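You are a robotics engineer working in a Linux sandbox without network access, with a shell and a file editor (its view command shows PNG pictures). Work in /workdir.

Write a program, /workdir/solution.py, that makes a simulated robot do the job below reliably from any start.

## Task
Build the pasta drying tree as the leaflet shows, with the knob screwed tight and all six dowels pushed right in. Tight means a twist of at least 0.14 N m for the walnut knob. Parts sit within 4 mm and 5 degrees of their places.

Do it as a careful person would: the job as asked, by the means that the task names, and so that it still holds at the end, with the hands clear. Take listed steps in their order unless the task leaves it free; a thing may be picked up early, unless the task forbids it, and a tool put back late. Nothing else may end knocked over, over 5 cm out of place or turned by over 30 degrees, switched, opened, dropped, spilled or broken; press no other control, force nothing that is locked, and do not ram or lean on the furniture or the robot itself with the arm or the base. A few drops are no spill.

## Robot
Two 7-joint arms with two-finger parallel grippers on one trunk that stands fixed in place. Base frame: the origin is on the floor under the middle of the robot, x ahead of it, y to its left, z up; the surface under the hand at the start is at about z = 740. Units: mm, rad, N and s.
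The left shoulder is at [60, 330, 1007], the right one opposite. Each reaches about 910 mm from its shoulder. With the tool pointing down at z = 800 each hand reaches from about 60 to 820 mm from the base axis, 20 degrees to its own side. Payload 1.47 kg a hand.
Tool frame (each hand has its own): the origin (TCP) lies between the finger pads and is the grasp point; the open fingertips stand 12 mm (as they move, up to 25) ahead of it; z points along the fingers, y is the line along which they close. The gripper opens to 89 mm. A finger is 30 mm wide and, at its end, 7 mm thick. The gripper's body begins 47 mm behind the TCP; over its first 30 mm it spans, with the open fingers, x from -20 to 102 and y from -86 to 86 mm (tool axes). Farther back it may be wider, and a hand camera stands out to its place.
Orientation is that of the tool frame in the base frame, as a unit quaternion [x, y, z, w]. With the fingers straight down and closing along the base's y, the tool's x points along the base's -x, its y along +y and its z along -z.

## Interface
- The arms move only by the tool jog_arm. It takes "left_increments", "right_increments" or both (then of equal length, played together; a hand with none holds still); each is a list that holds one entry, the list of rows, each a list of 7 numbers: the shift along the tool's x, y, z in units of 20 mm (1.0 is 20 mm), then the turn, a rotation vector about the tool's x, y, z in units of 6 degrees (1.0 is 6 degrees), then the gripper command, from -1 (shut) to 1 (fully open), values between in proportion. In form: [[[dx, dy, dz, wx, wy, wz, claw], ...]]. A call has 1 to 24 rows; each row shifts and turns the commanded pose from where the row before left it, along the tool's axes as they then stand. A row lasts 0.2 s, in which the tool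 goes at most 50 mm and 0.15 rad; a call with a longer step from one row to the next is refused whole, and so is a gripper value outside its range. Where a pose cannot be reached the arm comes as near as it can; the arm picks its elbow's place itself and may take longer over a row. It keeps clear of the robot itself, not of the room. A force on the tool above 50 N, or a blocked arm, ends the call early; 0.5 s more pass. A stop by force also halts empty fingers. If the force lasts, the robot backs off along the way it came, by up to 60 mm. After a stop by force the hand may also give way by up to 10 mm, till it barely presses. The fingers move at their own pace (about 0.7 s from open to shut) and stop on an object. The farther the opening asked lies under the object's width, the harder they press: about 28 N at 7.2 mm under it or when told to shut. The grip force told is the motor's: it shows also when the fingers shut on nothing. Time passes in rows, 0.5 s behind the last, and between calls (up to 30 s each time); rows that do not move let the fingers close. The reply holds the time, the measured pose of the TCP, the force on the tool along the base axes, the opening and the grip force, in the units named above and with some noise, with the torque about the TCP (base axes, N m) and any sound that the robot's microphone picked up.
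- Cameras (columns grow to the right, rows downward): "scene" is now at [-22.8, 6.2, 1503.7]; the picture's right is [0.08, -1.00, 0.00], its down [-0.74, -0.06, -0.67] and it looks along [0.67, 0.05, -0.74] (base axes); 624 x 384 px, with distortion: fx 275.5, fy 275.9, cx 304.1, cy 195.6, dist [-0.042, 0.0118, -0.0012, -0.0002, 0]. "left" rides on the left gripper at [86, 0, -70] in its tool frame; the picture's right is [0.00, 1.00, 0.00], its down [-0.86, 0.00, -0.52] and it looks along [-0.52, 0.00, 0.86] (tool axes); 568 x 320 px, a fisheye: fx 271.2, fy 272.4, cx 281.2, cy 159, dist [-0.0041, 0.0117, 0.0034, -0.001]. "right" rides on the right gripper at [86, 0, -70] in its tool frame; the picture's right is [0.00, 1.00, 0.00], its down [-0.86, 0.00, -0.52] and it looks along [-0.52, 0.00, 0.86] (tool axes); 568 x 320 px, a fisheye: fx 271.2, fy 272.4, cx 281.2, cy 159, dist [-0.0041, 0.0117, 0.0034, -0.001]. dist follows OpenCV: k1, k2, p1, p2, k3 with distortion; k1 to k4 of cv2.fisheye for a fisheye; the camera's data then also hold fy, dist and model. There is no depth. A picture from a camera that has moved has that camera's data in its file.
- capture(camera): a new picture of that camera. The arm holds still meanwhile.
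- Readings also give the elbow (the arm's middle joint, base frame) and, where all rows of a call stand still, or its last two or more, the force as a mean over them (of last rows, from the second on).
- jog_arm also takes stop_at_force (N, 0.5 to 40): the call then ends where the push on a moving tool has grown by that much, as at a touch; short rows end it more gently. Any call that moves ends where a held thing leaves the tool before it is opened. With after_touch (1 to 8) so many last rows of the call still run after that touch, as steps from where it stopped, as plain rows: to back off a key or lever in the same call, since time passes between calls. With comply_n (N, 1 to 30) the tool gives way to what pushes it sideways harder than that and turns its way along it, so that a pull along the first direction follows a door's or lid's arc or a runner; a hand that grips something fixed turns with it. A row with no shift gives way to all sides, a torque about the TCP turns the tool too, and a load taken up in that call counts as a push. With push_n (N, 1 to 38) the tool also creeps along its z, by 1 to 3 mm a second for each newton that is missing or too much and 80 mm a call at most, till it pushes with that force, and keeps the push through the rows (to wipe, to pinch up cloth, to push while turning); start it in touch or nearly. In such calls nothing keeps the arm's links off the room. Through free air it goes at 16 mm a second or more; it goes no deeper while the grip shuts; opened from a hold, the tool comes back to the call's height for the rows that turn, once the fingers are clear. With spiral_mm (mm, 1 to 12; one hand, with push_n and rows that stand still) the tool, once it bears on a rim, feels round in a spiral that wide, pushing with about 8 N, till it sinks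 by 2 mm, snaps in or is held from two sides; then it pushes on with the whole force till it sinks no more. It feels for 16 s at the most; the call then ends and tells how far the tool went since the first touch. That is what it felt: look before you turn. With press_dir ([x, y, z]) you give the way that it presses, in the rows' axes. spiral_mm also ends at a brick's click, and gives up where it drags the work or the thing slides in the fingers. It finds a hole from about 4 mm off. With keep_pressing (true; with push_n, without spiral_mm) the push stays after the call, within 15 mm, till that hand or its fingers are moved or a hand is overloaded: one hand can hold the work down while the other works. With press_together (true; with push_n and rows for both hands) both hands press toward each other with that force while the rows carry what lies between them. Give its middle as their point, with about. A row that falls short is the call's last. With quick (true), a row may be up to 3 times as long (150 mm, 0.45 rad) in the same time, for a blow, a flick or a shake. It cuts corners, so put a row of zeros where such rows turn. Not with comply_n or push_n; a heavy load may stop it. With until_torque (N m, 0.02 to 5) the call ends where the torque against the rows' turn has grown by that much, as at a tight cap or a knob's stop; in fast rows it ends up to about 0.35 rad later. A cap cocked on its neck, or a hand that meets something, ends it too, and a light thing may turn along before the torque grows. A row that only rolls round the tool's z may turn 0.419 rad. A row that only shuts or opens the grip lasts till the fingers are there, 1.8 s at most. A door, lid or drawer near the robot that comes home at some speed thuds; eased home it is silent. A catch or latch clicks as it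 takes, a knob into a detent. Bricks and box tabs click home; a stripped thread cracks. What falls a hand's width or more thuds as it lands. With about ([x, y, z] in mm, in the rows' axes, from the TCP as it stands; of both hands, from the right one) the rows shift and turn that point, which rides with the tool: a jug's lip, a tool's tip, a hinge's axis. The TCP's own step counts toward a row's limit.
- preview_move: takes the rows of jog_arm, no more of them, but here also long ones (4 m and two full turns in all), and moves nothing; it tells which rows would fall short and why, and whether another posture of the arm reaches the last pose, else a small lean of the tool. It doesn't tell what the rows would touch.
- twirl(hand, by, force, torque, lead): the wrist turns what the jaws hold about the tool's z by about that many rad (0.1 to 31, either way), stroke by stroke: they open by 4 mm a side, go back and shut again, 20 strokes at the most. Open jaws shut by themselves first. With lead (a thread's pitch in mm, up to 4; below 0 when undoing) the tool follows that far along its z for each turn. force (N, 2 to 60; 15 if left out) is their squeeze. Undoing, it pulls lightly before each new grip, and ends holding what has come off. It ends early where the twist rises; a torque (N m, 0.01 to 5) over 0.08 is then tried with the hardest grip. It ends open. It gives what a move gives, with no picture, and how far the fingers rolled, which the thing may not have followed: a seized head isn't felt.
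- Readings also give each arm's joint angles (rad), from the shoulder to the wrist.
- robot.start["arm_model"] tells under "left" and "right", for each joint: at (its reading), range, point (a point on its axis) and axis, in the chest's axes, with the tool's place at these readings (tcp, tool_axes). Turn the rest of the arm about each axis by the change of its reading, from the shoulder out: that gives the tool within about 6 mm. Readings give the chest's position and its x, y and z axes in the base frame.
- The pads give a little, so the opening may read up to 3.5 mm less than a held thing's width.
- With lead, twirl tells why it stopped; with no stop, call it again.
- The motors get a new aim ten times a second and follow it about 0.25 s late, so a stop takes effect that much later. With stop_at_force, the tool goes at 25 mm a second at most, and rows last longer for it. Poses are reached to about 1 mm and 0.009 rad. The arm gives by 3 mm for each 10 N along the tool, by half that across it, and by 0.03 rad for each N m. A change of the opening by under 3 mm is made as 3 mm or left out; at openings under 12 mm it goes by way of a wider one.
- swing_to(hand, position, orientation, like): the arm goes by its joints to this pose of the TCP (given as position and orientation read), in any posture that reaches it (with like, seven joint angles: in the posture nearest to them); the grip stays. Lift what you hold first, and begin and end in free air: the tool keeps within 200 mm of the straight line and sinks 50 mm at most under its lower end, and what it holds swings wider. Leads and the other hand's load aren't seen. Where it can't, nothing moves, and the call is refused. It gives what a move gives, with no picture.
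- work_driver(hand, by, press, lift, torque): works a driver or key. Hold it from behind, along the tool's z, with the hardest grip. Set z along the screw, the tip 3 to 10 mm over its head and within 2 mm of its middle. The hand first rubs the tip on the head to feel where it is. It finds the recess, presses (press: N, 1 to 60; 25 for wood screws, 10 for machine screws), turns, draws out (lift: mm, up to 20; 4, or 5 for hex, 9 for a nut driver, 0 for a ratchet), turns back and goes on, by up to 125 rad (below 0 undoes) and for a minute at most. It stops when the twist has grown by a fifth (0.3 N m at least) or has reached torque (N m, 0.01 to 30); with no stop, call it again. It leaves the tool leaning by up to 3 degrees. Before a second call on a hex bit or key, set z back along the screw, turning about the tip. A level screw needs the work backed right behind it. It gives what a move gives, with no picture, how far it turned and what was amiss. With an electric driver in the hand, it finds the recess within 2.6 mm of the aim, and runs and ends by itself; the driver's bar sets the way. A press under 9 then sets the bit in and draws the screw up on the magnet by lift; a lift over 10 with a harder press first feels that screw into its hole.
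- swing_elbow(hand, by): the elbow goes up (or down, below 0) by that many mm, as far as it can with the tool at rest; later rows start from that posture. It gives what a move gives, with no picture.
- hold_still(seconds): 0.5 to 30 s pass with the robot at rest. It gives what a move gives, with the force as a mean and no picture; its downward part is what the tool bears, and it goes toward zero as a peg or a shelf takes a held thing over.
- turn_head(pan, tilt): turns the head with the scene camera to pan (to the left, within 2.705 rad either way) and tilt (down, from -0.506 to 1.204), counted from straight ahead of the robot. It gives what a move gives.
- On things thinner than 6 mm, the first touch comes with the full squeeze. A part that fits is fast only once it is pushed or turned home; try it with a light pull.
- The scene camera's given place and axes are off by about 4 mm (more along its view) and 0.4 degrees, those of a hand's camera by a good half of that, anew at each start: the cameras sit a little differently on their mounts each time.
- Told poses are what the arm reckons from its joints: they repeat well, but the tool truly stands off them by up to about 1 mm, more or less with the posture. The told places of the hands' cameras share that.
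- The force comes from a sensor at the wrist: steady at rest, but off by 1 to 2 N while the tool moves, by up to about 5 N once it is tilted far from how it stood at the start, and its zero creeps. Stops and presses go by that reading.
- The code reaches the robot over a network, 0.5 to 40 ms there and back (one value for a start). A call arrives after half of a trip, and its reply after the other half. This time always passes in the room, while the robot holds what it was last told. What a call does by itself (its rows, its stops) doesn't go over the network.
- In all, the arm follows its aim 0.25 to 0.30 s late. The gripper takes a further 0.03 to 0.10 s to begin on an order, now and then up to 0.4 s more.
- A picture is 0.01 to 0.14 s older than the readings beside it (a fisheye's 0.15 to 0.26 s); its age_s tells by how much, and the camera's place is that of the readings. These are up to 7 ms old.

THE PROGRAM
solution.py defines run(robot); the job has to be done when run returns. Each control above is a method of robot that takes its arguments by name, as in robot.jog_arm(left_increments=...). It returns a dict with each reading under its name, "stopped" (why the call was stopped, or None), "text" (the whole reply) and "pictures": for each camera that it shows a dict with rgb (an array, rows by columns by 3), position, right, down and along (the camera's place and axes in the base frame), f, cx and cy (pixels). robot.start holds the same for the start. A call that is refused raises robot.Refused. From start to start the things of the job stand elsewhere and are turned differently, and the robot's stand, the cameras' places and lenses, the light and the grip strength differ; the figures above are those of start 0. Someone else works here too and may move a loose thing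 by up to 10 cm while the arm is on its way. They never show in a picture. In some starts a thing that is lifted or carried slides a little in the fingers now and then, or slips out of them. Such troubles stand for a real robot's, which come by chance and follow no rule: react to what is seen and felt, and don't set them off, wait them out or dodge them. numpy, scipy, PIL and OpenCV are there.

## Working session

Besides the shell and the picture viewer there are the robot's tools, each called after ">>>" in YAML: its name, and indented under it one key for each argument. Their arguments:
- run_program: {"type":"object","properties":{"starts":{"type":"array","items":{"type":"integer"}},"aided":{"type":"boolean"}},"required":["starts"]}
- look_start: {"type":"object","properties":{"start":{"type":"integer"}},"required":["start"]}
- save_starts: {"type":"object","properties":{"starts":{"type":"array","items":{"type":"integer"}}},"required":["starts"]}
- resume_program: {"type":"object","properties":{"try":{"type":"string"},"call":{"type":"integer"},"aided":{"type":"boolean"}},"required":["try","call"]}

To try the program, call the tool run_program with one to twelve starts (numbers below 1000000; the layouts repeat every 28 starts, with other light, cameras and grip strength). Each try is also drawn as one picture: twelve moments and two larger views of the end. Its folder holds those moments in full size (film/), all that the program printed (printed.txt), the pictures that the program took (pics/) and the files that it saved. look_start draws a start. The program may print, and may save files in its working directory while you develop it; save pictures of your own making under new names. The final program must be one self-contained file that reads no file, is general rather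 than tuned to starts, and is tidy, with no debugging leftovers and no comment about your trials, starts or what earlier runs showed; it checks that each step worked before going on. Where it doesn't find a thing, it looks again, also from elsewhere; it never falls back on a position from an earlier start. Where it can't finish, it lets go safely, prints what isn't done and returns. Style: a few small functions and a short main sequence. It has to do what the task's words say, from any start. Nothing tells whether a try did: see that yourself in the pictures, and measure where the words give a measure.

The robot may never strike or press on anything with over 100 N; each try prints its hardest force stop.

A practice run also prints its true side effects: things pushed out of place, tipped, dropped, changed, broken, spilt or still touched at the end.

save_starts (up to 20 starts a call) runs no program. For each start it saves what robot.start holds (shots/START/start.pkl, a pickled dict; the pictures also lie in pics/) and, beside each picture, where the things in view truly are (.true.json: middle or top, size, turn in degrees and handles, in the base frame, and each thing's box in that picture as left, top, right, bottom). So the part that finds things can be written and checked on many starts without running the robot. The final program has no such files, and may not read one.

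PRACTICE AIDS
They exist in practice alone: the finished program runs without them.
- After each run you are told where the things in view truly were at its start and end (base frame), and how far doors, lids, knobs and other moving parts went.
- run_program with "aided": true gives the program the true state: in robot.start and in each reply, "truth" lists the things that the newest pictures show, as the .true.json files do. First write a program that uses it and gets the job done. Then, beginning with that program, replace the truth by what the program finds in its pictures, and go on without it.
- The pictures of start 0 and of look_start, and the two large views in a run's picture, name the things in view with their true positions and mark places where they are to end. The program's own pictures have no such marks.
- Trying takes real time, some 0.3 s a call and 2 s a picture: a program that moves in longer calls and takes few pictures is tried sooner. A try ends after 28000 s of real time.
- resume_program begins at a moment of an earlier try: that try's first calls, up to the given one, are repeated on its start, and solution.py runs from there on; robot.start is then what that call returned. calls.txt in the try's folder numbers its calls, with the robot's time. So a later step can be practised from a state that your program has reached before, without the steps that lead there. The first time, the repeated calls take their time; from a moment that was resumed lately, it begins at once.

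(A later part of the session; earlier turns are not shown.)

```bash
cd /workdir; cat src/30_motion.py src/40_bench.py
```

```text
# ---------------------------------------------------------------- moving

STILL = [np.zeros(6)]


def beads(a, b, radius):
    """Balls (x, y, z, radius) strung from a to b."""
    count = int(np.linalg.norm(np.subtract(b, a)) / max(radius, 12)) + 2
    return np.column_stack([np.linspace(a, b, count), np.full(count, radius)])


def placed(T, balls):
    """Balls carried by a pose, or by each of a stack of poses."""
    centres = balls[:, :3] @ np.swapaxes(T[..., :3, :3], -1, -2) + T[..., None, :3, 3]
    return np.concatenate([centres, np.broadcast_to(balls[:, 3:], centres[..., :1].shape)], -1)


BULK = {
    "foot": np.vstack([(0, 0, 42, 36), *[(*p, 20) for p in ring(16, 66, 8)], *[(*p, 22) for p in ring(8, 38, 4)]]),
    "post": beads(10 * Z, 305 * Z, 16),
    "hub": np.array([(*p, 23) for p in ring(6, 23, 18)]),
    "knob": np.array([(0, 0, 19, 19)]),
    "dowel": beads(0 * Z, DOWEL_LENGTH * Z, 6),
    "rest": np.vstack([beads((-100, v, REST_HEIGHT), (100, v, REST_HEIGHT), 6) for v in range(-100, 101, 40)]),
}


def hand_bulk(width):
    """The gripper and its camera as balls in the tool frame."""
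    y, tip = width / 2, fingertip(width)
    finger = np.array([(9, y + 4, tip - 6, 6), (-9, y + 4, tip - 6, 6), (9, y + 4, tip - 18, 7),
                       (-9, y + 4, tip - 18, 7), (0, y + 8, tip - 36, 16), (0, y + 17, tip - 56, 21),
                       (0, 42, -80, 28)])
    return np.vstack([finger, finger * (1, -1, 1, 1), beads((0, 0, -90), (0, 0, -200), 44),
                      (86, 0, -76, 27), (62, 0, -112, 24), (-55, 0, -110, 24)])


class Arm:
    """The kinematics of one arm. Postures come in stacks, one row of joint angles each."""

    REST = np.array([0, 0, 0, 1.8, 0, 0.6, 0])
    STIFF = np.array([0.3, 0.3, 1, 0.3, 0.3, 0.1, 0.1])

    def __init__(self, start, side):
        model = start["arm_model"][side]
        chest = np.array(start["chest position"])
        self.zero, (self.low, self.high) = np.array(model["at"]), np.transpose(model["range"])
        self.home = frame(chest + model["tcp"], model["tool_axes"][2], model["tool_axes"][0])
        self.lines, self.twists = np.zeros((7, 4, 2)), np.zeros((7, 4, 4))
        for i, (point, axis) in enumerate(zip(chest + model["point"], map(unit, model["axis"]))):
            self.lines[i] = np.column_stack([(*point, 1), (*axis, 0)])
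            self.twists[i, :3] = np.column_stack([np.cross(np.eye(3), axis), np.cross(point, axis)])
        self.shoulder = self.lines[0, :3, 0]

    def chain(self, q):
        """Tool poses, with a point on each joint's axis and that axis."""
        T, lines = np.eye(4), []
        for angle, twist, line in zip((q - self.zero).T[..., None, None], self.twists, self.lines):
            T = T @ (np.eye(4) + np.sin(angle) * twist + (1 - np.cos(angle)) * (twist @ twist))
            lines.append(T @ line)
        lines = np.stack(lines, 1)
        return T @ self.home, lines[..., :3, 0], lines[..., :3, 1]

    def solve(self, goals, q, relax=25):
        """Postures for tool poses, from first guesses; also tells which reach them."""
        for k in range(relax + 8):
            T, points, axes = self.chain(q)
            turn = Rotation.from_matrix(goals[..., :3, :3] @ np.swapaxes(T[:, :3, :3], 1, 2))
            miss = np.hstack([(goals[..., :3, 3] - T[:, :3, 3]) / 300, turn.as_rotvec()])[..., None]
            Jt = np.concatenate([np.cross(axes, T[:, None, :3, 3] - points) / 300, axes], 2)
            J = np.swapaxes(Jt, 1, 2)
            ease = ((self.REST - q) * self.STIFF * (0.3 if k < relax else 0))[..., None]
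            damping = np.eye(6) * (1e-2 if k < relax else 3e-4)
            step = (Jt @ np.linalg.solve(J @ Jt + damping, miss - J @ ease) + ease)[..., 0]
            step /= np.maximum(1, np.abs(step).max(1, keepdims=True) / 0.4)
            q = np.clip(q + step, self.low + 0.15, self.high - 0.15)
        return q, np.linalg.norm(miss, axis=(1, 2)) < 0.002

    def guesses(self, goal):
        q = np.tile(self.REST, (6, 1))
        q[:, 0] = np.radians(heading(goal[:3, 3] - self.shoulder)) * self.lines[0, 2, 1]
        q[:, 4], q[:, 5] = (-1.2, 0, 1.2) * 2, np.repeat((0.8, -0.6), 3)
        q[:, 6] = -q[:, 4]
        return q

    def strain(self, q):
        """Grows as a posture nears a joint's stop, a stretched elbow or a straight wrist."""
        to_stop = np.minimum(q - self.low, self.high - q)
        return (4 * np.maximum(0, 0.6 - to_stop).sum(1) + 3 * np.maximum(0, 1.1 - q[:, 3])
                + 2 * np.maximum(0, 0.3 - np.abs(q[:, 5])) + 0.1 * np.abs(q[:, 2::2]).sum(1))

    def column(self, radius):
        """The arm's fixed base as balls."""
        return np.array([(*self.shoulder - drop * Z, radius) for drop in (0, 80, 160, 240)])

    def bulk(self, q, carried):
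        """The arm, from the middle of its upper part on, and what it carries as balls."""
        T, points, _ = self.chain(q)
        links = [points[:, a] + t * (points[:, b] - points[:, a]) for a, b, t in
                 [(1, 3, 0.6), (1, 3, 1), (3, 5, 0.25), (3, 5, 0.5), (3, 5, 0.75), (3, 5, 1), (5, 6, 1)]]
        radii = np.broadcast_to(np.array([75, 75, 65, 60, 60, 58, 52])[:, None], (len(q), 7, 1))
        return np.concatenate([np.concatenate([np.stack(links, 1), radii], 2), placed(T, carried)], 1)


class Hand(Arm):
    """One arm of the robot with its gripper and camera."""

    def __init__(self, bench, side):
        super().__init__(bench.robot.start, side)
        self.bench, self.side, self.claw = bench, side, 1.0
        self.mount, self.trust = HAND_CAMERA, 0.0
        self.load, self.grasp = None, None

    def read(self, name):
        return np.array(self.bench.reply[f"{self.side}_{name}"])

    @property
    def tool(self):
        T = pose(self.read("position"))
        T[:3, :3] = Rotation.from_quat(self.read("orientation")).as_matrix()
        return T

    @property
    def other(self):
        return self.bench.left if self is self.bench.right else self.bench.right

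    @property
    def width(self):
        return float(self.read("gripper_width"))

    def carried(self, width=None):
        balls = hand_bulk(self.width if width is None else width)
        return np.vstack([balls, placed(self.grasp, BULK[kind_of(self.load)])]) if self.load else balls

    def increments(self, rows):
        """Rows of shifts (mm) and turns (degrees) in the tool's axes as jog_arm takes them."""
        rows = [[*map(float, np.divide(row, (20, 20, 20, 6, 6, 6))), self.claw] for row in rows]
        return {f"{self.side}_increments": [rows]}

    def jog(self, rows, **options):
        return not any(self.bench.call("jog_arm", **self.increments(rows[i:i + 24]), **options)["stopped"]
                       for i in range(0, len(rows), 24))

    def rows_to(self, goal, count):
        """Rows that take the tool straight to a pose."""
        way = inv(self.tool) @ goal
        shift, turn = way[:3, 3] / count, turn_of(way) / count
        return [[*carry(pose(turn=-turn * i), shift), *turn] for i in range(count)]

    def go(self, goal, step=20.0, exact=False, **options):
        """Moves the tool straight to a pose; False if it was stopped on the way."""
        for tolerance in (0.2, 1.0)[:1 + exact]:
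            way = inv(self.tool) @ goal
            size = max(np.linalg.norm(way[:3, 3]), 3 * np.linalg.norm(turn_of(way)))
            if size > tolerance and not self.jog(self.rows_to(goal, int(size / step) + 1) + STILL * 2, **options):
                return False
        return True

    def grip(self, width):
        self.claw = float(np.clip(2 * width / OPEN - 1, -1, 1))
        self.jog(STILL * 4)
        return self.width

    def open(self):
        if self.width < OPEN - 2:
            self.grip(OPEN)

    def choose(self, plans, width=None, spare=(), costs=0):
        """Of several plans, each a row of tool poses, takes the easiest that is free all along.

        The things in spare may be touched after the first pose. Gives the plan's number and its
        first posture, or None."""
        plans = np.array(plans)
        if not len(plans):
            return None
        q = np.vstack([np.vstack([self.guesses(plan[0]), self.read("joint angles")]) for plan in plans])
        cost = np.repeat(costs + np.zeros(len(plans)), 7)
        for i, goals in enumerate(np.repeat(plans, 7, 0).swapaxes(0, 1)):
            q, reached = self.solve(goals, q, relax=0 if i else 35)
            first = q if i == 0 else first
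            gap = self.bench.gap(self, self.bulk(q, self.carried(width)), spare if i else ())
            cost += (self.strain(q) + np.maximum(0, 1 - gap / 25)) / plans.shape[1]
            cost[~reached | (gap < (0 if i else 6))] = np.inf
        cost += 0.08 * np.abs(first - self.read("joint angles")).sum(1)
        return (cost.argmin() // 7, first[cost.argmin()]) if np.isfinite(cost.min()) else None

    def route(self, goal, detour):
        """Postures to pass through on a free way to a goal posture."""
        start, carried = self.read("joint angles"), self.carried()
        gap = lambda q: self.bench.gap(self, self.bulk(q, carried))
        ends = gap(np.array([start, goal]))

        def free(a, b):
            q = np.linspace(a, b, int(np.abs(b - a).max() / 0.03) + 2)
            need = np.min([end - 2 + 60 * np.abs(q - at).max(1) for end, at in zip(ends, (start, goal))], 0)
            return bool((gap(q) > np.minimum(need, 25)).all())

        if not detour and free(start, goal):
            return [goal]
        dice = self.bench.dice
        stops = start + dice.random((500, 1)) * (goal - start)
        stops += dice.normal(size=stops.shape) * dice.uniform(0.1 + 0.2 * detour, 0.7, (500, 1))
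        stops = np.clip(stops, self.low + 0.25, self.high - 0.25)
        stops = sorted(stops[gap(stops) > 35], key=lambda q: np.abs(q - start).sum() + np.abs(q - goal).sum())
        outward, inward = [], []
        for q in stops:
            leaves, arrives = free(start, q), free(q, goal)
            if leaves and arrives:
                return [q, goal]
            pairs = [(q, b) for b in inward[:8]] if leaves else [(a, q) for a in outward[:8]] if arrives else []
            for a, b in pairs:
                if free(a, b):
                    return [a, b, goal]
            outward += [q] * leaves
            inward += [q] * arrives
        raise Trouble(f"the {self.side} hand has no free way")

    def swing(self, goal):
        """Moves the joints straight to a posture; False if the arm strays from that way."""
        start, step = self.read("joint angles"), 0.3 if self.load else 0.45
        for q in np.linspace(start, goal, int(np.abs(goal - start).max() / step) + 2)[1:]:
            T = self.chain(q[None])[0][0]
            reply = self.bench.call("swing_to", hand=self.side, position=T[:3, 3].tolist(), like=q.tolist(),
                                    orientation=Rotation.from_matrix(T[:3, :3]).as_quat().tolist())
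            if reply["stopped"]:
                raise Trouble(f"the {self.side} arm was stopped: {reply['stopped']}")
            if np.abs(self.read("joint angles") - q).max() > 0.3:
                return False
        return True

    def travel(self, plans, costs=0, **options):
        """Takes the arm to the start of the best plan and gives that plan's number.

        After a setback, or where the robot refuses a way, it tries other plans and detours."""
        costs = costs + min(self.bench.setbacks, 3) / 2 * self.bench.dice.random(len(plans))
        for attempt in range(6):
            choice = self.choose(plans, costs=costs, **options)
            if choice is None:
                break
            with suppress(self.bench.robot.Refused):
                if all(self.swing(stop) for stop in self.route(choice[1], detour=attempt > 0)):
                    self.bench.call("hold_still", seconds=0.6)
                    return choice[0]
            costs += [0.8 * (np.linalg.norm(plan[0] - plans[choice[0]][0]) < 60) for plan in plans]
        raise Trouble(f"the {self.side} hand cannot get there")

    def park(self):
        side = np.sign(self.shoulder[1])
        self.travel([[leaning((330, side * 620, 1080), side * 45, 30)]])

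    def look(self):
        """Takes a picture. Open fingers in it show how the camera sits on its mount."""
        picture = self.bench.robot.capture(camera=self.side)["pictures"][self.side]
        if self.width > OPEN - 1 and self.trust < 0.97:
            T, share = fit(lambda eye: finger_edges(self.width), np.eye(4), [View(picture, HAND_CAMERA)],
                           np.eye(4), (2, 2, 3, 0.2, 0.2, 0.2), (14, 8, 4, 2, 2))
            if share > self.trust:
                self.mount, self.trust = inv(T) @ HAND_CAMERA, share
        return self.bench.masked(View(picture, self.tool @ self.mount))


# ---------------------------------------------------------------- the things on the table

# The ways a thing may rest, the usual one first: the height of its middle, its heading, tilt and roll.
POSTURES = {
    "foot": [(32, turn, 0, 0) for turn in (0, 20, 40)],
    "rest": [(8.5, 0, 0, 0)],
    "post": [(height, turn, slope - 90, 0) for height, slope in ((13, 0), (33, 8), (33, -8)) for turn in (0, 180)],
    "hub": [(18, turn, 0, 0) for turn in (0, 20, 40)] + [(40, turn, 90, 0) for turn in range(0, 180, 20)]
    + [(34, turn, 20, roll) for turn in range(0, 360, 90) for roll in (0, 20, 40)],
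    "knob": [(18, 0, 0, 0), (18, 0, 180, 0)] + [(16.6, turn, 75, 0) for turn in range(0, 360, 45)],
    "dowel": [(height, 0, slope - 90, 0) for height, slope in ((17, 0), (5, 0), (15, 6), (15, -6), (27, 0))],
}


class Bench:
    """The robot's hands, and where the things on its table are believed to be."""

    def __init__(self, robot):
        self.robot, self.reply = robot, robot.start
        self.hands = self.left, self.right = Hand(self, "left"), Hand(self, "right")
        self.parts, self.built, self.setbacks, self.dice = {}, ["foot"], 0, np.random.default_rng(0)
        self.table, self.size, self.leaflet = None, None, pose((760, 0, TABLE))

    def call(self, control, **arguments):
        """Runs a control of the robot, and notices when a part has left the fingers."""
        self.reply = getattr(self.robot, control)(**arguments)
        for hand in self.hands:
            if hand.load and hand.width < OPENINGS[hand.load][1]:
                name, hand.load = hand.load, None
                raise Trouble(f"the {name} has slipped out of the fingers")
        return self.reply

    def go_both(self, left, right):
        """Moves both tools a short way at once."""
        self.call("jog_arm", **self.left.increments(self.left.rows_to(left, 1) + STILL),
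                  **self.right.increments(self.right.rows_to(right, 1) + STILL))

    def inside(self, places):
        """How far places lie within the table's edge."""
        return (self.size - np.abs(carry(inv(self.table), places)[..., :2])).min(-1)

    def gap(self, hand, balls, spare=()):
        """For each set of balls, the least distance to the room, the parts and the other arm.

        A held part also has to stay over the table."""
        other = hand.other
        things = np.vstack([other.bulk(other.read("joint angles")[None], other.carried())[0],
                            other.column(155), hand.column(120)]
                           + [placed(T, BULK[kind_of(name)]) for name, T in self.parts.items()
                              if name not in (*spare, hand.load, other.load)])
        centres, radii = balls[:, 1:, :3], balls[:, 1:, 3]
        squares = (centres ** 2).sum(-1)[..., None] - 2 * centres @ things[:, :3].T + (things[:, :3] ** 2).sum(1)
        u, v, w = np.moveaxis(carry(inv(self.leaflet), centres), -1, 0)
        gaps = [(np.sqrt(np.abs(squares)) - things[:, 3]).min(-1), w + 6,
                np.max([0.34 * w - 0.94 * u, np.abs(v) - 220, w - 275], 0),
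                np.maximum(800 - np.abs(centres[..., 1]), w - 200)]
        over = self.inside(centres[:, -len(BULK[hand.load]):].mean(1)) / 4 if hand.load else np.inf
        return np.minimum((np.min(gaps, 0) - radii).min(-1), over)

    def masked(self, view):
        """The view with the fingers of both hands marked as hidden."""
        for hand in self.hands:
            y, tip = hand.width / 2, fingertip(hand.width)
            pad = product((-16, 16), (y - 1, y + 8), (tip, tip - 40))
            link = [*product((-16, 16), (y + 3, y + 17), (tip - 26, tip - 42)),
                    *product((-20, 20), (12, 55), (-75, -60))]
            for corners, side in product((list(pad), link), (1, -1)):
                view.hide(carry(hand.tool, np.multiply(corners, (1, side, 1))))
        return view

    def cleared(self, view, name):
        """A copy of the view in which held parts, and those built on top of this one, are hidden."""
        view = copy.deepcopy(view)
        above = self.built[self.built.index(name) + 1:] if name in self.built else []
        held = [(hand.load, hand.tool @ hand.grasp) for hand in self.hands if hand.load]
        for other, T in held + [(other, self.parts[other]) for other in above]:
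            for corners in SHAPES[kind_of(other)][0]:
                view.hide(carry(T, corners))
        return view

    def outlooks(self):
        """Views over the table: from the head, then from each free hand."""
        for pan, tilt in ((0, 0.85), (0.25, 0.75)):
            self.call("turn_head", pan=pan, tilt=tilt)
            yield View(self.robot.capture(camera="scene")["pictures"]["scene"])
        for hand, side in zip(self.hands, (1, -1)):
            if not hand.load:
                hand.open()
                hand.travel([[leaning((x, side * 380, 1120), -side * 55, 70)] for x in (560, 500)], costs=(0, 1))
                view = hand.look()
                hand.park()
                yield view

    def survey(self):
        """Clears the view and finds the table, the tree and the loose parts.

        Where setbacks go on, the lesser matches of a part get their turn too."""
        for hand in self.hands:
            if hand.load and self.setbacks > 1:
                put_down(hand)
            hover(hand) if hand.load else hand.park()
        names = ["dowel"] if "knob" in self.built else ["rest", "post", "hub", "knob"]
        best = {name: 0.4 for name in ["foot"] + names if name not in (*self.built[1:], self.left.load, self.right.load)}
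        for view in self.outlooks():
            if self.table is None:
                self.table, self.size = Plan(view, 0).table_top()
                _, place, angle = sightings("leaflet", view)[0]
                self.leaflet = pose(place, angle * Z)
            for name in [name for name, score in best.items() if score < 0.55]:
                found = sightings(name, self.cleared(view, "post" if name == "foot" else "foot"), 3)
                score, place, angle = max(found, key=lambda one: one[0] + 0.04 * self.setbacks * self.dice.random())
                print("SEAT sighting", name, round(score, 2), place, angle)
                if score > best[name] and self.inside(place) > 0:
                    best[name] = score
                    if name != "foot" or "post" not in self.built:
                        self.parts[name] = resting(name, place, angle)[0]
                    elif apart(place, self.parts[name][:3, 3]) > 18:
                        self.move(name, moved(self.parts[name], place - self.parts[name][:3, 3]))
            if min(best.values()) >= 0.55:
                return
        unknown = [name for name in best if name not in (*self.parts, "dowel")]
        if unknown:
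            raise Trouble("not found: " + ", ".join(unknown))

    def guesses(self, name, view):
        """Poses near which a part may be, the likeliest first."""
        believed = self.parts[name]
        yield believed
        if name not in self.built[1:]:
            with suppress(Trouble):
                for _, place, angle in sightings(name, view, 2, near=middle(name, believed)):
                    if name == "foot" and "post" in self.built:
                        yield moved(believed, place - believed[:3, 3])
                    else:
                        yield from resting(name, place, angle, view.camera[:3, 3])
        for (radius, count), turn in product(((0, 1), (10, 5), (24, 10)), (0, 20, -20) if name == "hub" else [0]):
            for k in range(count):
                yield moved(believed @ pose(turn=turn * Z), radius * level(360 * k / count))

    def find(self, name, view):
        """Measures a part that rests on the table or in the tree; False if the view does not show it."""
        shape = "block" if name == "hub" and name not in self.built else name
        shape = "disc" if name == "foot" and "post" in self.built else shape
        view, before, fits = self.cleared(view, name), middle(name, self.parts[name]), []
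        for guess, channel in ((guess, channel) for guess in self.guesses(name, view) for channel in (None, "any")):
            askew = 0.03 < abs(guess[2, 2]) < 0.99
            rise, lean = (8, 8) if askew else (1.5, 0.05)
            leeway = (15, 15, rise, lean, lean, 0.05 if shape == "disc" else 15)
            T, share = fit_part(shape, guess, [view], pose(middle(name, guess)), leeway, channel)
            if not askew:
                T[2, 3] = guess[2, 3]
            another = name == "dowel" and apart(middle(name, T), before) > 22
            fits.append((share - 0.35 * another - 0.1 * (askew or channel == "any"), share, T))
            if max(score for score, _, _ in fits) > max(0.9 - 0.005 * len(fits), 0.75):
                break
        _, share, T = max(fits, key=lambda result: result[0])
        if share > 0.55:
            self.move(name, T)
        return share > 0.55

    def build(self, name, T):
        self.parts[name] = T
        if name not in self.built:
            self.built.append(name)

    def move(self, name, T):
        """Notes a part's new pose. The tree moves as a whole and stays flat on the table."""
        if name in self.built:
            before, after = (frame(at[:3, 3] * (1, 1, 0), Z, at[:3, 0]) for at in (self.parts[name], T))
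            self.parts.update({other: after @ inv(before) @ self.parts[other] for other in self.built})
        else:
            self.parts[name] = T


def middle(name, T):
    return carry(T, LENGTHS[kind_of(name)] / 2 * Z)


def resting(kind, place, angle, eye=1e6 * Z):
    """The poses in which a part may rest at a place where its pattern was seen from an eye."""
    postures, sight = POSTURES[kind], place + PATTERNS[kind][0] * Z - eye
    return [pose(place + postures[0][0] * Z + sight * (height - postures[0][0]) / sight[2], (angle + turn) * Z)
            @ pose(turn=tilt * Y) @ pose(-LENGTHS[kind] / 2 * Z, roll * Z) for height, turn, tilt, roll in postures]
```

```bash
cd /workdir; cat src/50_handling.py
```

```text
# ---------------------------------------------------------------- handling parts

# For each part: the opening to come with, and the range of the opening once it is held.
OPENINGS = {"post": (50, 23, 31), "hub": (OPEN, 75, 82), "knob": (60, 28, 36), "dowel": (20, 5, 11.5)}


def fingers_low(G, width):
    """How far over the table the fingertips are at a tool pose."""
    corners = product((-15, 15), (-width / 2 - 7, width / 2 + 7), [fingertip(width)])
    return carry(G, list(corners))[:, 2].min() - TABLE


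def slant(grasp):
    """The tilt of the tool at which a part in this grasp stands upright."""
    return np.degrees(np.arctan2(grasp[0, 2], -grasp[2, 2]))


def grasps(bench, name):
    """The tool poses that can take a resting part, each with a cost."""
    T, found = bench.parts[name], []
    if name == "post":
        return [(T @ leaning((14.6, 0, z), 180, tilt), abs(z - 100) / 25 + abs(tilt - 75) / 10)
                for z in (70, 100, 135, 170) for tilt in (75, 90)]
    if name == "hub":
        best = 50 if apart(bench.parts["foot"][:3, 3], bench.right.shoulder) < 780 else 70
        ways = [(T, tilt, abs(tilt - best) / 12) for tilt in (35, 50, 60, 72)] + [(T @ HUB_OVER, 60, 6)]
        for (hub, tilt, cost), towards, short in product(ways, range(30, 390, 60), (0, 9)):
            G = hub @ leaning(28 * Z - short * level(towards), towards, tilt)
            if fingers_low(G, 84) > 4:
                found.append((G, cost + short / 6))
        return found
    if name == "knob":
        headings = range(-180, 180, 30) if abs(T[2, 2]) > 0.9 else heading(T[:3, 2]) + np.array([0, 180])
        for towards, tilt in product(headings, (0, 35, 58, -32)):
            G = leaning(carry(T, 22 * Z), towards, tilt) @ pose(-11 * Z)
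            G = moved(G, max(0, 1.5 - fingers_low(G, 0)) * Z)
            found.append((G, abs(slant(inv(G) @ T) - 5) / 3))
        return found
    for way, roll in product((1, -1), (0, 10, -10, 20, -20, 30, -30)):
        axis = frame(middle(name, T), Z, way * T[:3, 2]) @ pose(-30 * X, roll * X)
        height = np.interp(carry(T, (100 - 30 * way) * Z)[2] - TABLE, (10.5, REST_HEIGHT, 27), (1, 7.5, 23))
        rise = height - fingers_low(axis @ leaning((0, 0, 0), 0, 55), 24)
        found.append((axis @ leaning(rise / np.cos(np.radians(roll)) * Z, 0, 55), abs(roll) / 12))
    return found


def backed(T, by=60):
    """A tool pose drawn back and up from T, along the faces of the fingers."""
    return T @ pose(by * (0.7 * T[2, :3] * (1, 0, 1) - Z))


def approaches(bench, name):
    """The ways to pick a part up, as arguments for a hand's choose or travel."""
    options = grasps(bench, name)
    return dict(plans=[[backed(G), G, moved(G, 70 * Z)] for G, _ in options], costs=[cost for _, cost in options],
                spare=[name, "rest"], width=OPENINGS[name][0])


def change(name, before, after):
    """How far a part has moved, in mm, with a degree counted as one."""
    turn = turn_of(inv(before) @ after)[:2 if name == "knob" else 3]
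    return max(np.linalg.norm(middle(name, after) - middle(name, before)), np.linalg.norm(turn))


def roll_clear(hand, grasp, view):
    """Rolls a dowel away from what lies close beside it, under the tips of the shut fingers."""
    dowel = hand.bench.parts["dowel"]
    line, across = carry(dowel, np.outer(range(0, 200, 10), Z)), unit(np.cross(Z, dowel[:3, 2]))
    beside = lambda way: sample(view.rgb, view.project([line + off * way for off in range(9, 24, 2)]))
    way = min((across, -across), key=lambda way: beside(way)[..., 2].mean())
    hand.go(backed(grasp, 25))
    hand.grip(0)
    hand.go(grasp, stop_at_force=2)
    hand.jog([(*2 * way @ grasp[:3, :3], 0, 0, 0)] * 10, push_n=2, press_dir=(-grasp[2, :3]).tolist())
    hand.go(moved(hand.tool, 20 * Z))


def pick_up(hand, name):
    """Takes a part off the table, checking its place up to the moment the fingers close."""
    bench, (opening, least, most) = hand.bench, OPENINGS[name]
    for _ in range(6):
        believed, ways = bench.parts[name], approaches(bench, name)
        hand.open()
        planned = ways["plans"][hand.travel(**ways)][1]
        start, view = hand.tool, hand.look()
        if not bench.find(name, view):
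            raise Trouble(f"the {name} is not where it was")
        if change(name, believed, bench.parts[name]) > 8:
            continue
        grasp = min((G for G, _ in grasps(bench, name)), key=lambda G: np.linalg.norm((G - planned) * (99, 99, 99, 1)))
        hand.grip(opening)
        hand.go(backed(grasp, 25))
        hand.go(grasp, exact=True, stop_at_force=7)
        believed, blocked = bench.parts[name], np.linalg.norm((hand.tool - grasp)[:3, 3]) > 2.5
        if not blocked and bench.find(name, hand.look()) and change(name, believed, bench.parts[name]) < 2.5:
            break
        if blocked and name == "dowel":
            roll_clear(hand, grasp, view)
        hand.go(start)
    else:
        raise Trouble(f"the {name} does not stay in place")
    if not least < hand.grip(0) < most:
        raise Trouble(f"the fingers missed the {name}")
    hand.load, hand.grasp = name, inv(hand.tool) @ bench.parts[name]
    if name == "dowel" and hand.grasp[2, 2] > 0:
        hand.grasp = hand.grasp @ pose(DOWEL_LENGTH * Z, 180 * X)
    hand.go(moved(hand.tool, 70 * Z), step=12)
    if name == "knob":
        check_load(hand, [hand.look()])


def rolls_in_fingers(hand):
    """The grasps that agree with the opening: the post, taken across its corners, may have rolled."""
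    if hand.load != "post":
        return [hand.grasp]
    rolled = np.degrees(np.arccos(min(hand.width / POST_CORNERS, 1)))
    believed = wrap(heading(inv(hand.grasp)[:3, 1]) - 30, 60)
    return [hand.grasp @ pose(turn=(believed - roll) * Z) for roll in (rolled, -rolled)]


def check_load(hand, views):
    """Measures how the held part sits in the fingers, where it may have slid or turned."""
    name, tool, fits = hand.load, hand.tool, []
    leeway = (4, 0.5, 4, 0.5, 4, 4 if name == "post" else 0.5)
    for x, z, turn in product((0, 9, -9), (0, 9, -9), (0, 12, -12)):
        for grasp, channel in product(rolls_in_fingers(hand), (None, "any")):
            guess = tool @ pose((x, 0, z), turn * Y) @ grasp
            held_at = carry(guess, inv(grasp)[2, 3] * Z)
            about = frame(held_at, guess[:3, 2], np.cross(tool[:3, 1], guess[:3, 2]))
            T, share = fit_part(name, guess, views, about, leeway, channel)
            fits.append((share - min(0.02 * change(name, tool @ grasp, T), 0.2), T))
        score, T = max(fits, key=lambda result: result[0])
        if score > 0.7:
            break
    if score < 0.25:
        raise Trouble(f"the {name} is not seen in the fingers")
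    hand.grasp = inv(tool) @ T


def let_go(hand, back=60):
    """Opens the fingers round a part that stands by itself, and draws back."""
    if hand.load:
        hand.bench.parts[hand.load] = hand.tool @ hand.grasp
    hand.load = None
    hand.grip(min(hand.width + 22, OPEN))
    hand.go(backed(hand.tool, back))


def hover(hand, side=None):
    """Takes the held part to just over a free spot of the table, ready to be laid down.

    The spot lies near the given y, or else on the hand's own side."""
    bench, name = hand.bench, hand.load
    near = (560, (150 if hand is bench.left else -470) if side is None else side)
    tilts = wrap(slant(hand.grasp) + np.array([90, -90] if name in ("post", "dowel") else [0, 90, -90, 180]))
    tilt = tilts[np.argmin(np.maximum(np.abs(tilts - 14), 52))]
    laid = leaning((0, 0, 0), 0, tilt)
    if name == "hub" and abs((laid @ hand.grasp)[2, 2]) < 0.5:
        laid = pose(turn=30 * X) @ laid
    height = TABLE - carry(laid @ hand.grasp, np.vstack(SHAPES[name][0]))[:, 2].min()
    others = np.vstack([placed(T, BULK[kind_of(other)]) for other, T in bench.parts.items() if other != name])
    spots = []
    for x, y, towards in product(range(440, 800, 60), range(-530, 500, 60), range(0, 360, 45)):
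        G = pose((x, y, height), towards * Z) @ laid
        balls = placed(G @ hand.grasp, BULK[name])
        room = np.linalg.norm(balls[:, None, :2] - others[:, :2], axis=2).min()
        if room > 50 and bench.inside(balls[:, :3]).min() > 110:
            spots.append((apart(near, (x, y)) / 200 - min(room, 150) / 150, [moved(G, 30 * Z), moved(G, 8 * Z)]))
    spots = sorted(spots, key=lambda spot: spot[0])[:80]
    hand.travel([plan for _, plan in spots], costs=[cost for cost, _ in spots])


def put_down(hand, side=None):
    """Lays the held part on the table, upright if the grasp allows."""
    hover(hand, side)
    hand.go(moved(hand.tool, -18 * Z), stop_at_force=3)
    hand.go(moved(hand.tool, -22 * Z), step=1.5, stop_at_force=3)
    press(hand, -Z, 1.5, rows=12)
    let_go(hand)


def bring_within_reach(hand, name):
    """Has the other hand fetch a part that this one cannot get at."""
    if hand.load != name and hand.choose(**approaches(hand.bench, name)) is None:
        hand.park()
        pick_up(hand.other, name)
        put_down(hand.other, 60)
        hand.other.park()


def find_hub_top(hand):
    """Looks at a side of the loose hub: the hole in it lies nearer to the top than to the underside."""
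    bench, sides = hand.bench, [pose(HUB_FLAT * level(turn) + 18 * Z, turn * Z) for turn in range(0, 360, 60)]
    ways = list(product(sides, (0, 40, -40), range(0, 360, 90)))
    for _ in range(3):
        believed = bench.parts["hub"]
        hand.open()
        hand.travel([[believed @ side @ pose(turn=(askew - 90) * Y) @ pose(-195 * Z, roll * Z)
                      @ inv(HAND_CAMERA)] for side, askew, roll in ways], costs=[abs(way[1]) / 20 for way in ways])
        view = hand.look()
        if not bench.find("hub", view):
            break
        side = max((bench.parts["hub"] @ side for side in sides), key=lambda T: carry(inv(T), view.camera[:3, 3])[0])
        upper, lower = sample(view.rgb, view.project(carry(side, [[4.5 * Z, -4.5 * Z]]))).sum(2)[0]
        print("SEAT top", upper, lower, unit(carry(inv(side), view.camera[:3, 3])))
        if unit(carry(inv(side), view.camera[:3, 3]))[0] > 0.6:
            bench.parts["hub"] = bench.parts["hub"] @ (HUB_OVER if lower < upper else np.eye(4))
            return
    raise Trouble("the hub is not where it was")


def take(hand, name):
    """Gets a part into a hand as building needs it: the hub from its top, the knob from straight above."""
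    for _ in range(6):
        if hand.load != name:
            bring_within_reach(hand, name)
            if name == "hub":
                find_hub_top(hand)
            pick_up(hand, name)
        if abs(slant(hand.grasp)) <= {"hub": 90, "knob": 15}.get(name, 180):
            return
        put_down(hand)
    raise Trouble(f"the {name} does not stay upright")


def press(hand, way, force, rows=10, **options):
    """Pushes the tool along a direction with a force."""
    hand.jog(STILL * rows, push_n=force, press_dir=(way @ hand.tool[:3, :3]).tolist(), **options)
```

```bash
cd /workdir; cat src/60_steps.py; cat dev/e8.py dev/e9.py; cat dev/lt
```

```text
# ---------------------------------------------------------------- the steps

# For each part: what it sits on, how high, how deep it goes on, and from where its seat is seen.
SEATS = {"post": ("foot", SOCKET_TOP - SOCKET_DEPTH, SOCKET_DEPTH, (-70, 125, 40)),
         "hub": ("post", POST_SHOULDER, POST_LENGTH - POST_SHOULDER, (-105, 30, 5)),
         "knob": ("hub", HUB_HEIGHT, 10, (-62, 0, 45))}


def hold_over(hand, name):
    """Brings the held part just over its seat, lined up by the hand's camera. Gives the seat's pose."""
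    bench, (below, height, depth, viewpoint) = hand.bench, SEATS[name]
    tool = lambda seat, up: bench.parts[below] @ pose(up * Z) @ seat @ inv(hand.grasp)
    for _ in range(4):
        seats = [pose(height * Z, turn * Z) for turn in range(0, 360, 30 if name == "knob" else 60)] * 2
        plans = []
        for i, seat in enumerate(seats):
            T = tool(seat, 0)
            aside = np.multiply(viewpoint, (1, 1 if i < len(seats) / 2 else -1, 1))
            plans.append([moved(T, carry(frame((0, 0, 0), Z, T[:3, 0] + T[:3, 2]), aside)), tool(seat, depth + 20), T])
        seat = seats[hand.travel(plans, spare=bench.built)]
        view, believed = hand.look(), bench.parts[below]
        check_load(hand, [view])
        if not bench.find(below, view):
            raise Trouble(f"the {below} is not where it was")
        if change(below, believed, bench.parts[below]) < 12:
            break
    hand.go(moved(hand.tool, max(0, tool(seat, depth + 20)[2, 3] - hand.tool[2, 3]) * Z))
    hand.go(tool(seat, depth + 20))
    check_load(hand, [hand.look()])
    hand.go(tool(seat, depth + 4), step=8, exact=True)
    return bench.parts[below] @ seat


def push_on(bench, name):
    """Fits the post into the foot, or the hub onto the post."""
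    hand = bench.right
    take(hand, name)
    for _ in range(3):
        seat = hold_over(hand, name)
        over = hand.tool
        press(hand, -Z, 20, spiral_mm=4)
        bench.call("hold_still", seconds=0.6)
        print("SEAT", name, (inv(seat) @ hand.tool @ hand.grasp)[:3, 3], turn_of(inv(seat) @ hand.tool @ hand.grasp))
        if (inv(seat) @ hand.tool @ hand.grasp)[2, 3] < SEATS[name][2] / 6:
            let_go(hand)
            return bench.build(name, seat)
        hand.go(moved(hand.tool, (over[2, 3] + 15 - hand.tool[2, 3]) * Z), step=8)
    raise Trouble(f"the {name} does not go home")


def way_to_work(bench):
    """The shift that takes the tree to where the right hand can work on it from above."""
    spots = np.linspace((550, -190, TABLE), (700, -190, TABLE), 31)
    return (spots[np.argmax(bench.inside(spots) > FOOT_RADIUS + 30)] - bench.parts["foot"][:3, 3]) * (1, 1, 0)


def slide_tree(hand, most):
    """Slides the tree towards its work place, the post held low down with a finger behind it."""
    bench, post = hand.bench, hand.bench.parts["post"]
    way = unit(way_to_work(bench)) * min(np.linalg.norm(way_to_work(bench)), most)
    ends = [(post @ G, moved(post, way) @ pose(turn=turn * Z) @ G) for turn in (0, 20, -20, 40, -40)
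            for G in (leaning(70 * Z, towards, 72) for towards in range(30, 390, 60))]
    hand.open()
    start, end = ends[hand.travel([[a @ pose(-90 * Z), a, b, b @ pose(-90 * Z)] for a, b in ends], spare=bench.built,
                                  costs=[abs(a[:3, 2] @ unit(way)) + abs(b[:3, 2] @ unit(way)) for a, b in ends])]
    if not bench.find("foot", hand.look()):
        raise Trouble("the tree is not where it was")
    if change("post", post, bench.parts["post"]) > 20:
        return
    if not (hand.go(bench.parts["post"] @ inv(post) @ start, exact=True, stop_at_force=7) and 22 < hand.grip(0) < 31):
        raise Trouble("the fingers missed the post")
    hand.go(end, step=8)
    bench.move("post", end @ inv(start) @ post)
    hand.open()
    hand.go(hand.tool @ pose(-90 * Z))
    if not bench.find("foot", hand.look()):
        raise Trouble("the tree has not come along")


def set_knob(bench):
    """Takes the knob, moves the tree within reach and sets the knob on the stud. Gives its seat."""
    hand = bench.right
    if apart(bench.parts["foot"][:3, 3], bench.left.shoulder) > 870 and not hand.load:
        slide_tree(hand, 100)
    take(hand, "knob")
    for _ in range(3):
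        if np.linalg.norm(way_to_work(bench)) > 25:
            hover(hand)
            slide_tree(bench.left, 400)
    bench.left.park()
    seat = hold_over(hand, "knob")
    over = hand.tool
    for aside in (0 * Z, *ring(6, 1.3)):
        hand.go(moved(over, aside), exact=True)
        press(hand, -Z, 7)
        print("SEAT knob", (inv(seat) @ hand.tool @ hand.grasp)[:3, 3])
        if (inv(seat) @ hand.tool @ hand.grasp)[2, 3] < 8:
            hand.load = None
            return seat
    hand.go(moved(hand.tool, 30 * Z))
    raise Trouble("the knob does not find the stud")


def turn_knob(hand, seat, way):
    """Turns the knob down (1) till it is tight or up (-1) till it is off; gives the turns that took."""
    turns = 0
    for _ in range(8):
        hand.grip(50)
        hand.go(leaning(carry(seat, KNOB_HEIGHT * Z), heading(hand.tool[:3, 0]), 0), stop_at_force=5)
        reply = hand.bench.call("twirl", hand=hand.side, by=10 * way, force=15, torque=KNOB_TORQUE, lead=way)
        turns += reply["fingers rolled"] / (2 * np.pi)
        if reply["stopped"]:
            return turns if "torque" in reply["stopped"] else 0
    return 0


def screw_knob(bench):
    """Screws the knob on. Unless it comes tight at the end of its thread, it is taken off again."""
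    hand, seat = bench.right, set_knob(bench)
    if turn_knob(hand, seat, 1) < 4:
        turn_knob(hand, seat, -1)
        if OPENINGS["knob"][1] < hand.width < OPENINGS["knob"][2]:
            hand.load, hand.grasp, hand.claw = "knob", inv(leaning(33 * Z, 0, 0)), -1
            hand.go(moved(hand.tool, 30 * Z))
        raise Trouble("the knob does not run down its thread")
    let_go(hand)
    bench.build("knob", seat)


def hold_hub(bench, headings, turn=0):
    """Takes the hub by its top edge, the camera at one of these headings, with room for a turn."""
    hand, hub = bench.right, bench.parts["hub"]
    grips = [leaning((HUB_HEIGHT + 6) * Z, towards, 0) for towards in headings]
    hand.open()
    grip = grips[hand.travel([[hub @ G @ pose(-50 * Z), hub @ G, hub @ pose(turn=turn * Z) @ G] for G in grips],
                             spare=bench.built)]
    if not bench.find("hub", hand.look()):
        raise Trouble("the hub is not where it was")
    grip = bench.parts["hub"] @ grip
    if not (hand.go(grip @ pose(-10 * Z), exact=True, stop_at_force=6)
            and hand.go(grip, stop_at_force=6) and 76 < hand.grip(0) < 83):
        raise Trouble("the fingers missed the hub")


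def release_hub(bench):
    bench.right.grip(OPEN)
    bench.right.go(moved(bench.right.tool, 50 * Z))


def turn_tree(bench, face):
    """Turns the tree on the table till a hole faces the left arm; any hole may be the first."""
    hand, hub = bench.right, bench.parts["hub"]
    angle = wrap(100 - heading(hub[:3, 0]) - 60 * face)
    if bench.built[-1] == "knob":
        bench.parts["hub"] = hub @ pose(turn=(angle - wrap(angle, 60)) * Z)
        angle = wrap(angle, 60)
    if abs(angle) > 10:
        slack = 7 * np.sign(angle)
        hold_hub(bench, range(30, 390, 60), angle + slack)
        start = hand.tool
        hand.go(start @ pose(turn=-(angle + slack) * Z), step=12)
        hand.jog([(0, 0, 0, 0, 0, slack / 2)] * 2 + STILL * 2)
        bench.move("hub", hand.tool @ inv(start) @ bench.parts["hub"])
        release_hub(bench)


def look_at_hub(hand):
    """A hand's view with its camera pose trimmed so that the hub shows where it is believed to be."""
    view, hub = hand.look(), hand.bench.parts["hub"]
    T, share = fit_part("hub", hub, [hand.bench.cleared(view, "hub")], view.camera, (1.5, 1.5, 1.5, 0.3, 0.3, 0.3))
    if share > 0.5:
        view.camera = hub @ inv(T) @ view.camera
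    return view


def squeeze(bench, way, force, travel):
    """Pushes the left hand along a line and eases off again; True if it met the force within the travel.

    The right hand leans against the push, so that the tree stays upright and the dowel cannot jam."""
    left, right = bench.left, bench.right
    start, steady, zero = left.tool, right.tool, left.read("wrist_force")
    pushes = []
    for aim in (force, 0):
        for _ in range(30):
            gone = (left.tool - start)[:3, 3] @ way
            pushes.append((zero - left.read("wrist_force")) @ way)
            print("SEAT", round(gone, 1), round(pushes[-1], 1), (left.read("wrist_force") - zero + pushes[-1] * way), (right.tool - steady)[:3, 3], right.width)
            if np.sign(aim - 1) * (aim - pushes[-1]) < 2 or (aim and gone > travel):
                break
            give = ARM_GIVE * np.clip(aim - pushes[-1], -20, 8) * way
            bench.go_both(moved(start, gone * way + give), moved(steady, -give))
    bench.go_both(moved(left.tool, (steady - right.tool)[:3, 3]), steady)
    return max(pushes) > force - 2


def fetch_dowel(bench, face):
    """Takes a dowel with the left hand, the next from the rest if no other is known, and steadies the hub."""
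    if "dowel" not in bench.parts:
        rest = bench.parts["rest"]
        across = rest[:3, 1] * np.sign(rest[0, 1])
        bench.parts["dowel"] = resting("dowel", rest[:3, 3] + (40 * face - 100) * across, heading(rest[:3, 0]))[0]
    bring_within_reach(bench.left, "dowel")
    hold_hub(bench, (60 * face + 30, 60 * face - 30))
    take(bench.left, "dowel")


def start_dowel(bench, face):
    """Lines the held dowel up with a hole, by both hands' cameras, and pushes it in as far as the grip can."""
    hand, mouth, steady = bench.left, bench.parts["hub"] @ hole_mouth(face), bench.right.tool
    tool = lambda roll, out: mouth @ pose(out * Z, roll * Z) @ inv(hand.grasp)
    depth = lambda: -(inv(bench.right.tool @ inv(steady) @ mouth) @ hand.tool @ hand.grasp)[2, 3]
    rolls = [roll for roll in range(0, 360, 10) if abs(tool(roll, 0)[2, 1]) < 0.3 and tool(roll, 0)[2, 2] < -0.4]
    roll = rolls[hand.travel([[tool(roll, out) for out in (50, 8, -HOLE_DEPTH)] for roll in rolls], spare=bench.built,
                             costs=[abs(tool(roll, 0)[2, 1]) for roll in rolls])]
    check_load(hand, [hand.look()])
    for _ in range(3):
        for out in (20, 7):
            hand.go(tool(roll, out), stop_at_force=5)
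            check_load(hand, [look_at_hub(hand), look_at_hub(bench.right)])
        hand.go(tool(roll, 3), exact=True, stop_at_force=4)
        if not hand.go(tool(roll, -6), stop_at_force=4):
            press(hand, -mouth[:3, 2], 8, spiral_mm=3)
            press(hand, -mouth[:3, 2], 1, rows=12)
        print("SEAT started", round(depth(), 1))
        if depth() > 4:
            hand.load = None
            del bench.parts["dowel"]
            bench.build(f"dowel {face}", mouth @ pose(-HOLE_DEPTH * Z))
            squeeze(bench, -mouth[:3, 2], 30, HOLE_DEPTH + 1 - depth())
            let_go(hand)
            return release_hub(bench)
    hand.go(tool(roll, 40))
    raise Trouble("the dowel does not find its hole")


def see_dowel(bench, face):
    """Looks down on a hole with the left camera. Gives the pose of the dowel in it, or None."""
    hand, mouth = bench.left, bench.parts["hub"] @ hole_mouth(face)
    bench.build(f"dowel {face}", mouth @ pose(-HOLE_DEPTH * Z))
    hand.open()
    hand.travel([[mouth @ pose((-up, 0, out), 180 * Y) @ pose(turn=-35 * Y)] for up in (90, 110) for out in (150, 170)])
    view = look_at_hub(hand)
    view.hide(carry(bench.parts["hub"], SHAPES["hub"][0][0]))
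    guesses = [mouth @ pose(turn=(skew, droop, 0)) @ pose(-depth * Z)
               for depth, droop in ((HOLE_DEPTH, 1), (19, 2), (12, 3), (6, 3), (6, 8)) for skew in (0, 3, -3)]
    T, share = max((fit_part("dowel", guess, [view], mouth, (0.3, 0.3, 10, 3, 1, 0.1), "any") for guess in guesses),
                   key=lambda result: result[1])
    print("SEAT seen", -(inv(mouth) @ T)[2, 3].round(1), turn_of(inv(mouth) @ T), round(share, 2))
    if share > 0.45:
        return T
    del bench.parts[bench.built.pop()]
    return None


def push_end(bench, dowel, force):
    """Pushes on a dowel's end with the tips of the shut fingers; True if it bears that force."""
    hand = bench.left
    ends = [dowel @ pose((DOWEL_LENGTH + fingertip(0)) * Z, roll * Z) @ pose(turn=180 * Y) for roll in (0, 30, -30)]
    hand.grip(0)
    end = ends[hand.travel([[G @ pose(-30 * Z), G @ pose(20 * Z)] for G in ends], spare=bench.built, costs=(0, 1, 1))]
    hand.go(end @ pose(-7 * Z), exact=True, stop_at_force=3)
    firm = squeeze(bench, end[:3, 2], force, 35)
    hand.go(end @ pose(-30 * Z))
    return firm


def push_home(bench, face):
    """Pushes the dowel in a hole till it is seen and felt to be right in; False if the hole is empty."""
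    hold_hub(bench, (60 * face + 90, 60 * face - 90))
    for attempt in range(4):
        dowel = see_dowel(bench, face)
        if dowel is None:
            break
        depth = -(inv(bench.parts["hub"] @ hole_mouth(face)) @ dowel)[2, 3]
        if push_end(bench, dowel, 38 + 2 * attempt) and depth > HOLE_DEPTH - 2 - attempt / 2:
            break
    else:
        raise Trouble("the dowel does not go home")
    release_hub(bench)
    return dowel is not None


def fit_dowel(bench, face):
    """Fits a dowel into a hole. After a setback one may be in it already."""
    turn_tree(bench, face)
    if bench.setbacks and not bench.left.load and push_home(bench, face):
        return
    fetch_dowel(bench, face)
    start_dowel(bench, face)
    if not push_home(bench, face):
        raise Trouble("the dowel is not in its hole")


def free_hands(bench):
    """Draws back each hand that carries nothing."""
    for hand in bench.hands:
        if not hand.load:
            let_go(hand)


def clear_away(bench):
    """Lays down whatever is still held and takes both arms out of the way."""
    for hand in bench.hands:
        if hand.load:
            put_down(hand)
        hand.park()


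def insist(bench, step, *arguments):
    """Does a step; after a setback it looks over the table and tries again. False if it keeps failing."""
    for bench.setbacks in range(10):
        try:
            if bench.setbacks:
                bench.survey()
            step(bench, *arguments)
            return True
        except (Trouble, bench.robot.Refused) as trouble:
            print(f"Setback: {trouble}")
            with suppress(Trouble, bench.robot.Refused):
                free_hands(bench)
    return False


def run(robot):
    bench = Bench(robot)
    if (insist(bench, Bench.survey) and insist(bench, push_on, "post")
            and insist(bench, push_on, "hub") and insist(bench, screw_knob)):
        missing = [f"dowel {face + 1}" for face in range(6) if not insist(bench, fit_dowel, face)]
    else:
        missing = [name for name in ("post", "hub", "knob", "dowels") if name not in bench.built]
    insist(bench, clear_away)
    print("Not done: " + ", ".join(missing) if missing else "The drying tree is built.")

def _DROP_PLAN(b):
    g=np.random.default_rng(int(abs(b.parts['foot'][:2,3]).sum()*10+abs(b.parts['hub'][:2,3]).sum()*7))
    plan=[('hub',int(g.integers(3,9))),('knob',int(g.integers(2,5))),('dowel',int(g.integers(3,9))),('dowel',int(g.integers(3,9)))]
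    if g.random()<0.4: plan.insert(0,('post',int(g.integers(3,9))))
    print(plan)
    return plan
_fit_dowel=fit_dowel
def fit_dowel(bench,face):
    if face<1: _fit_dowel(bench,face)

def _DROP_PLAN(b):
    g=np.random.default_rng(int(abs(b.parts['foot'][:2,3]).sum()*10+abs(b.parts['hub'][:2,3]).sum()*7))
    plan=[('hub',int(g.integers(3,5))),('hub',int(g.integers(3,5)))]
    if g.random()<0.5: plan.insert(0,('post',int(g.integers(2,5))))
    print(plan)
    return plan
def screw_knob(bench):
    bench.right.park(); bench.robot.capture(camera='scene')
def fit_dowel(bench,face): pass
#!/bin/sh
# dev/lt RUN from to : log with short truth lines (only things above z 770 or moved kinds)
SKIP=${SKIP:-zzzz} W=600 /workdir/dev/lg "$@" | sed -e 's/dowel \[[0-9]*, [-0-9]*, 757\] [^;]*; //g' -e 's/; rest .*//' -e 's/; board .*//' | grep -v "File\|\^\^\|jog_arm . go_both" | cut -c1-${C:-210}
```

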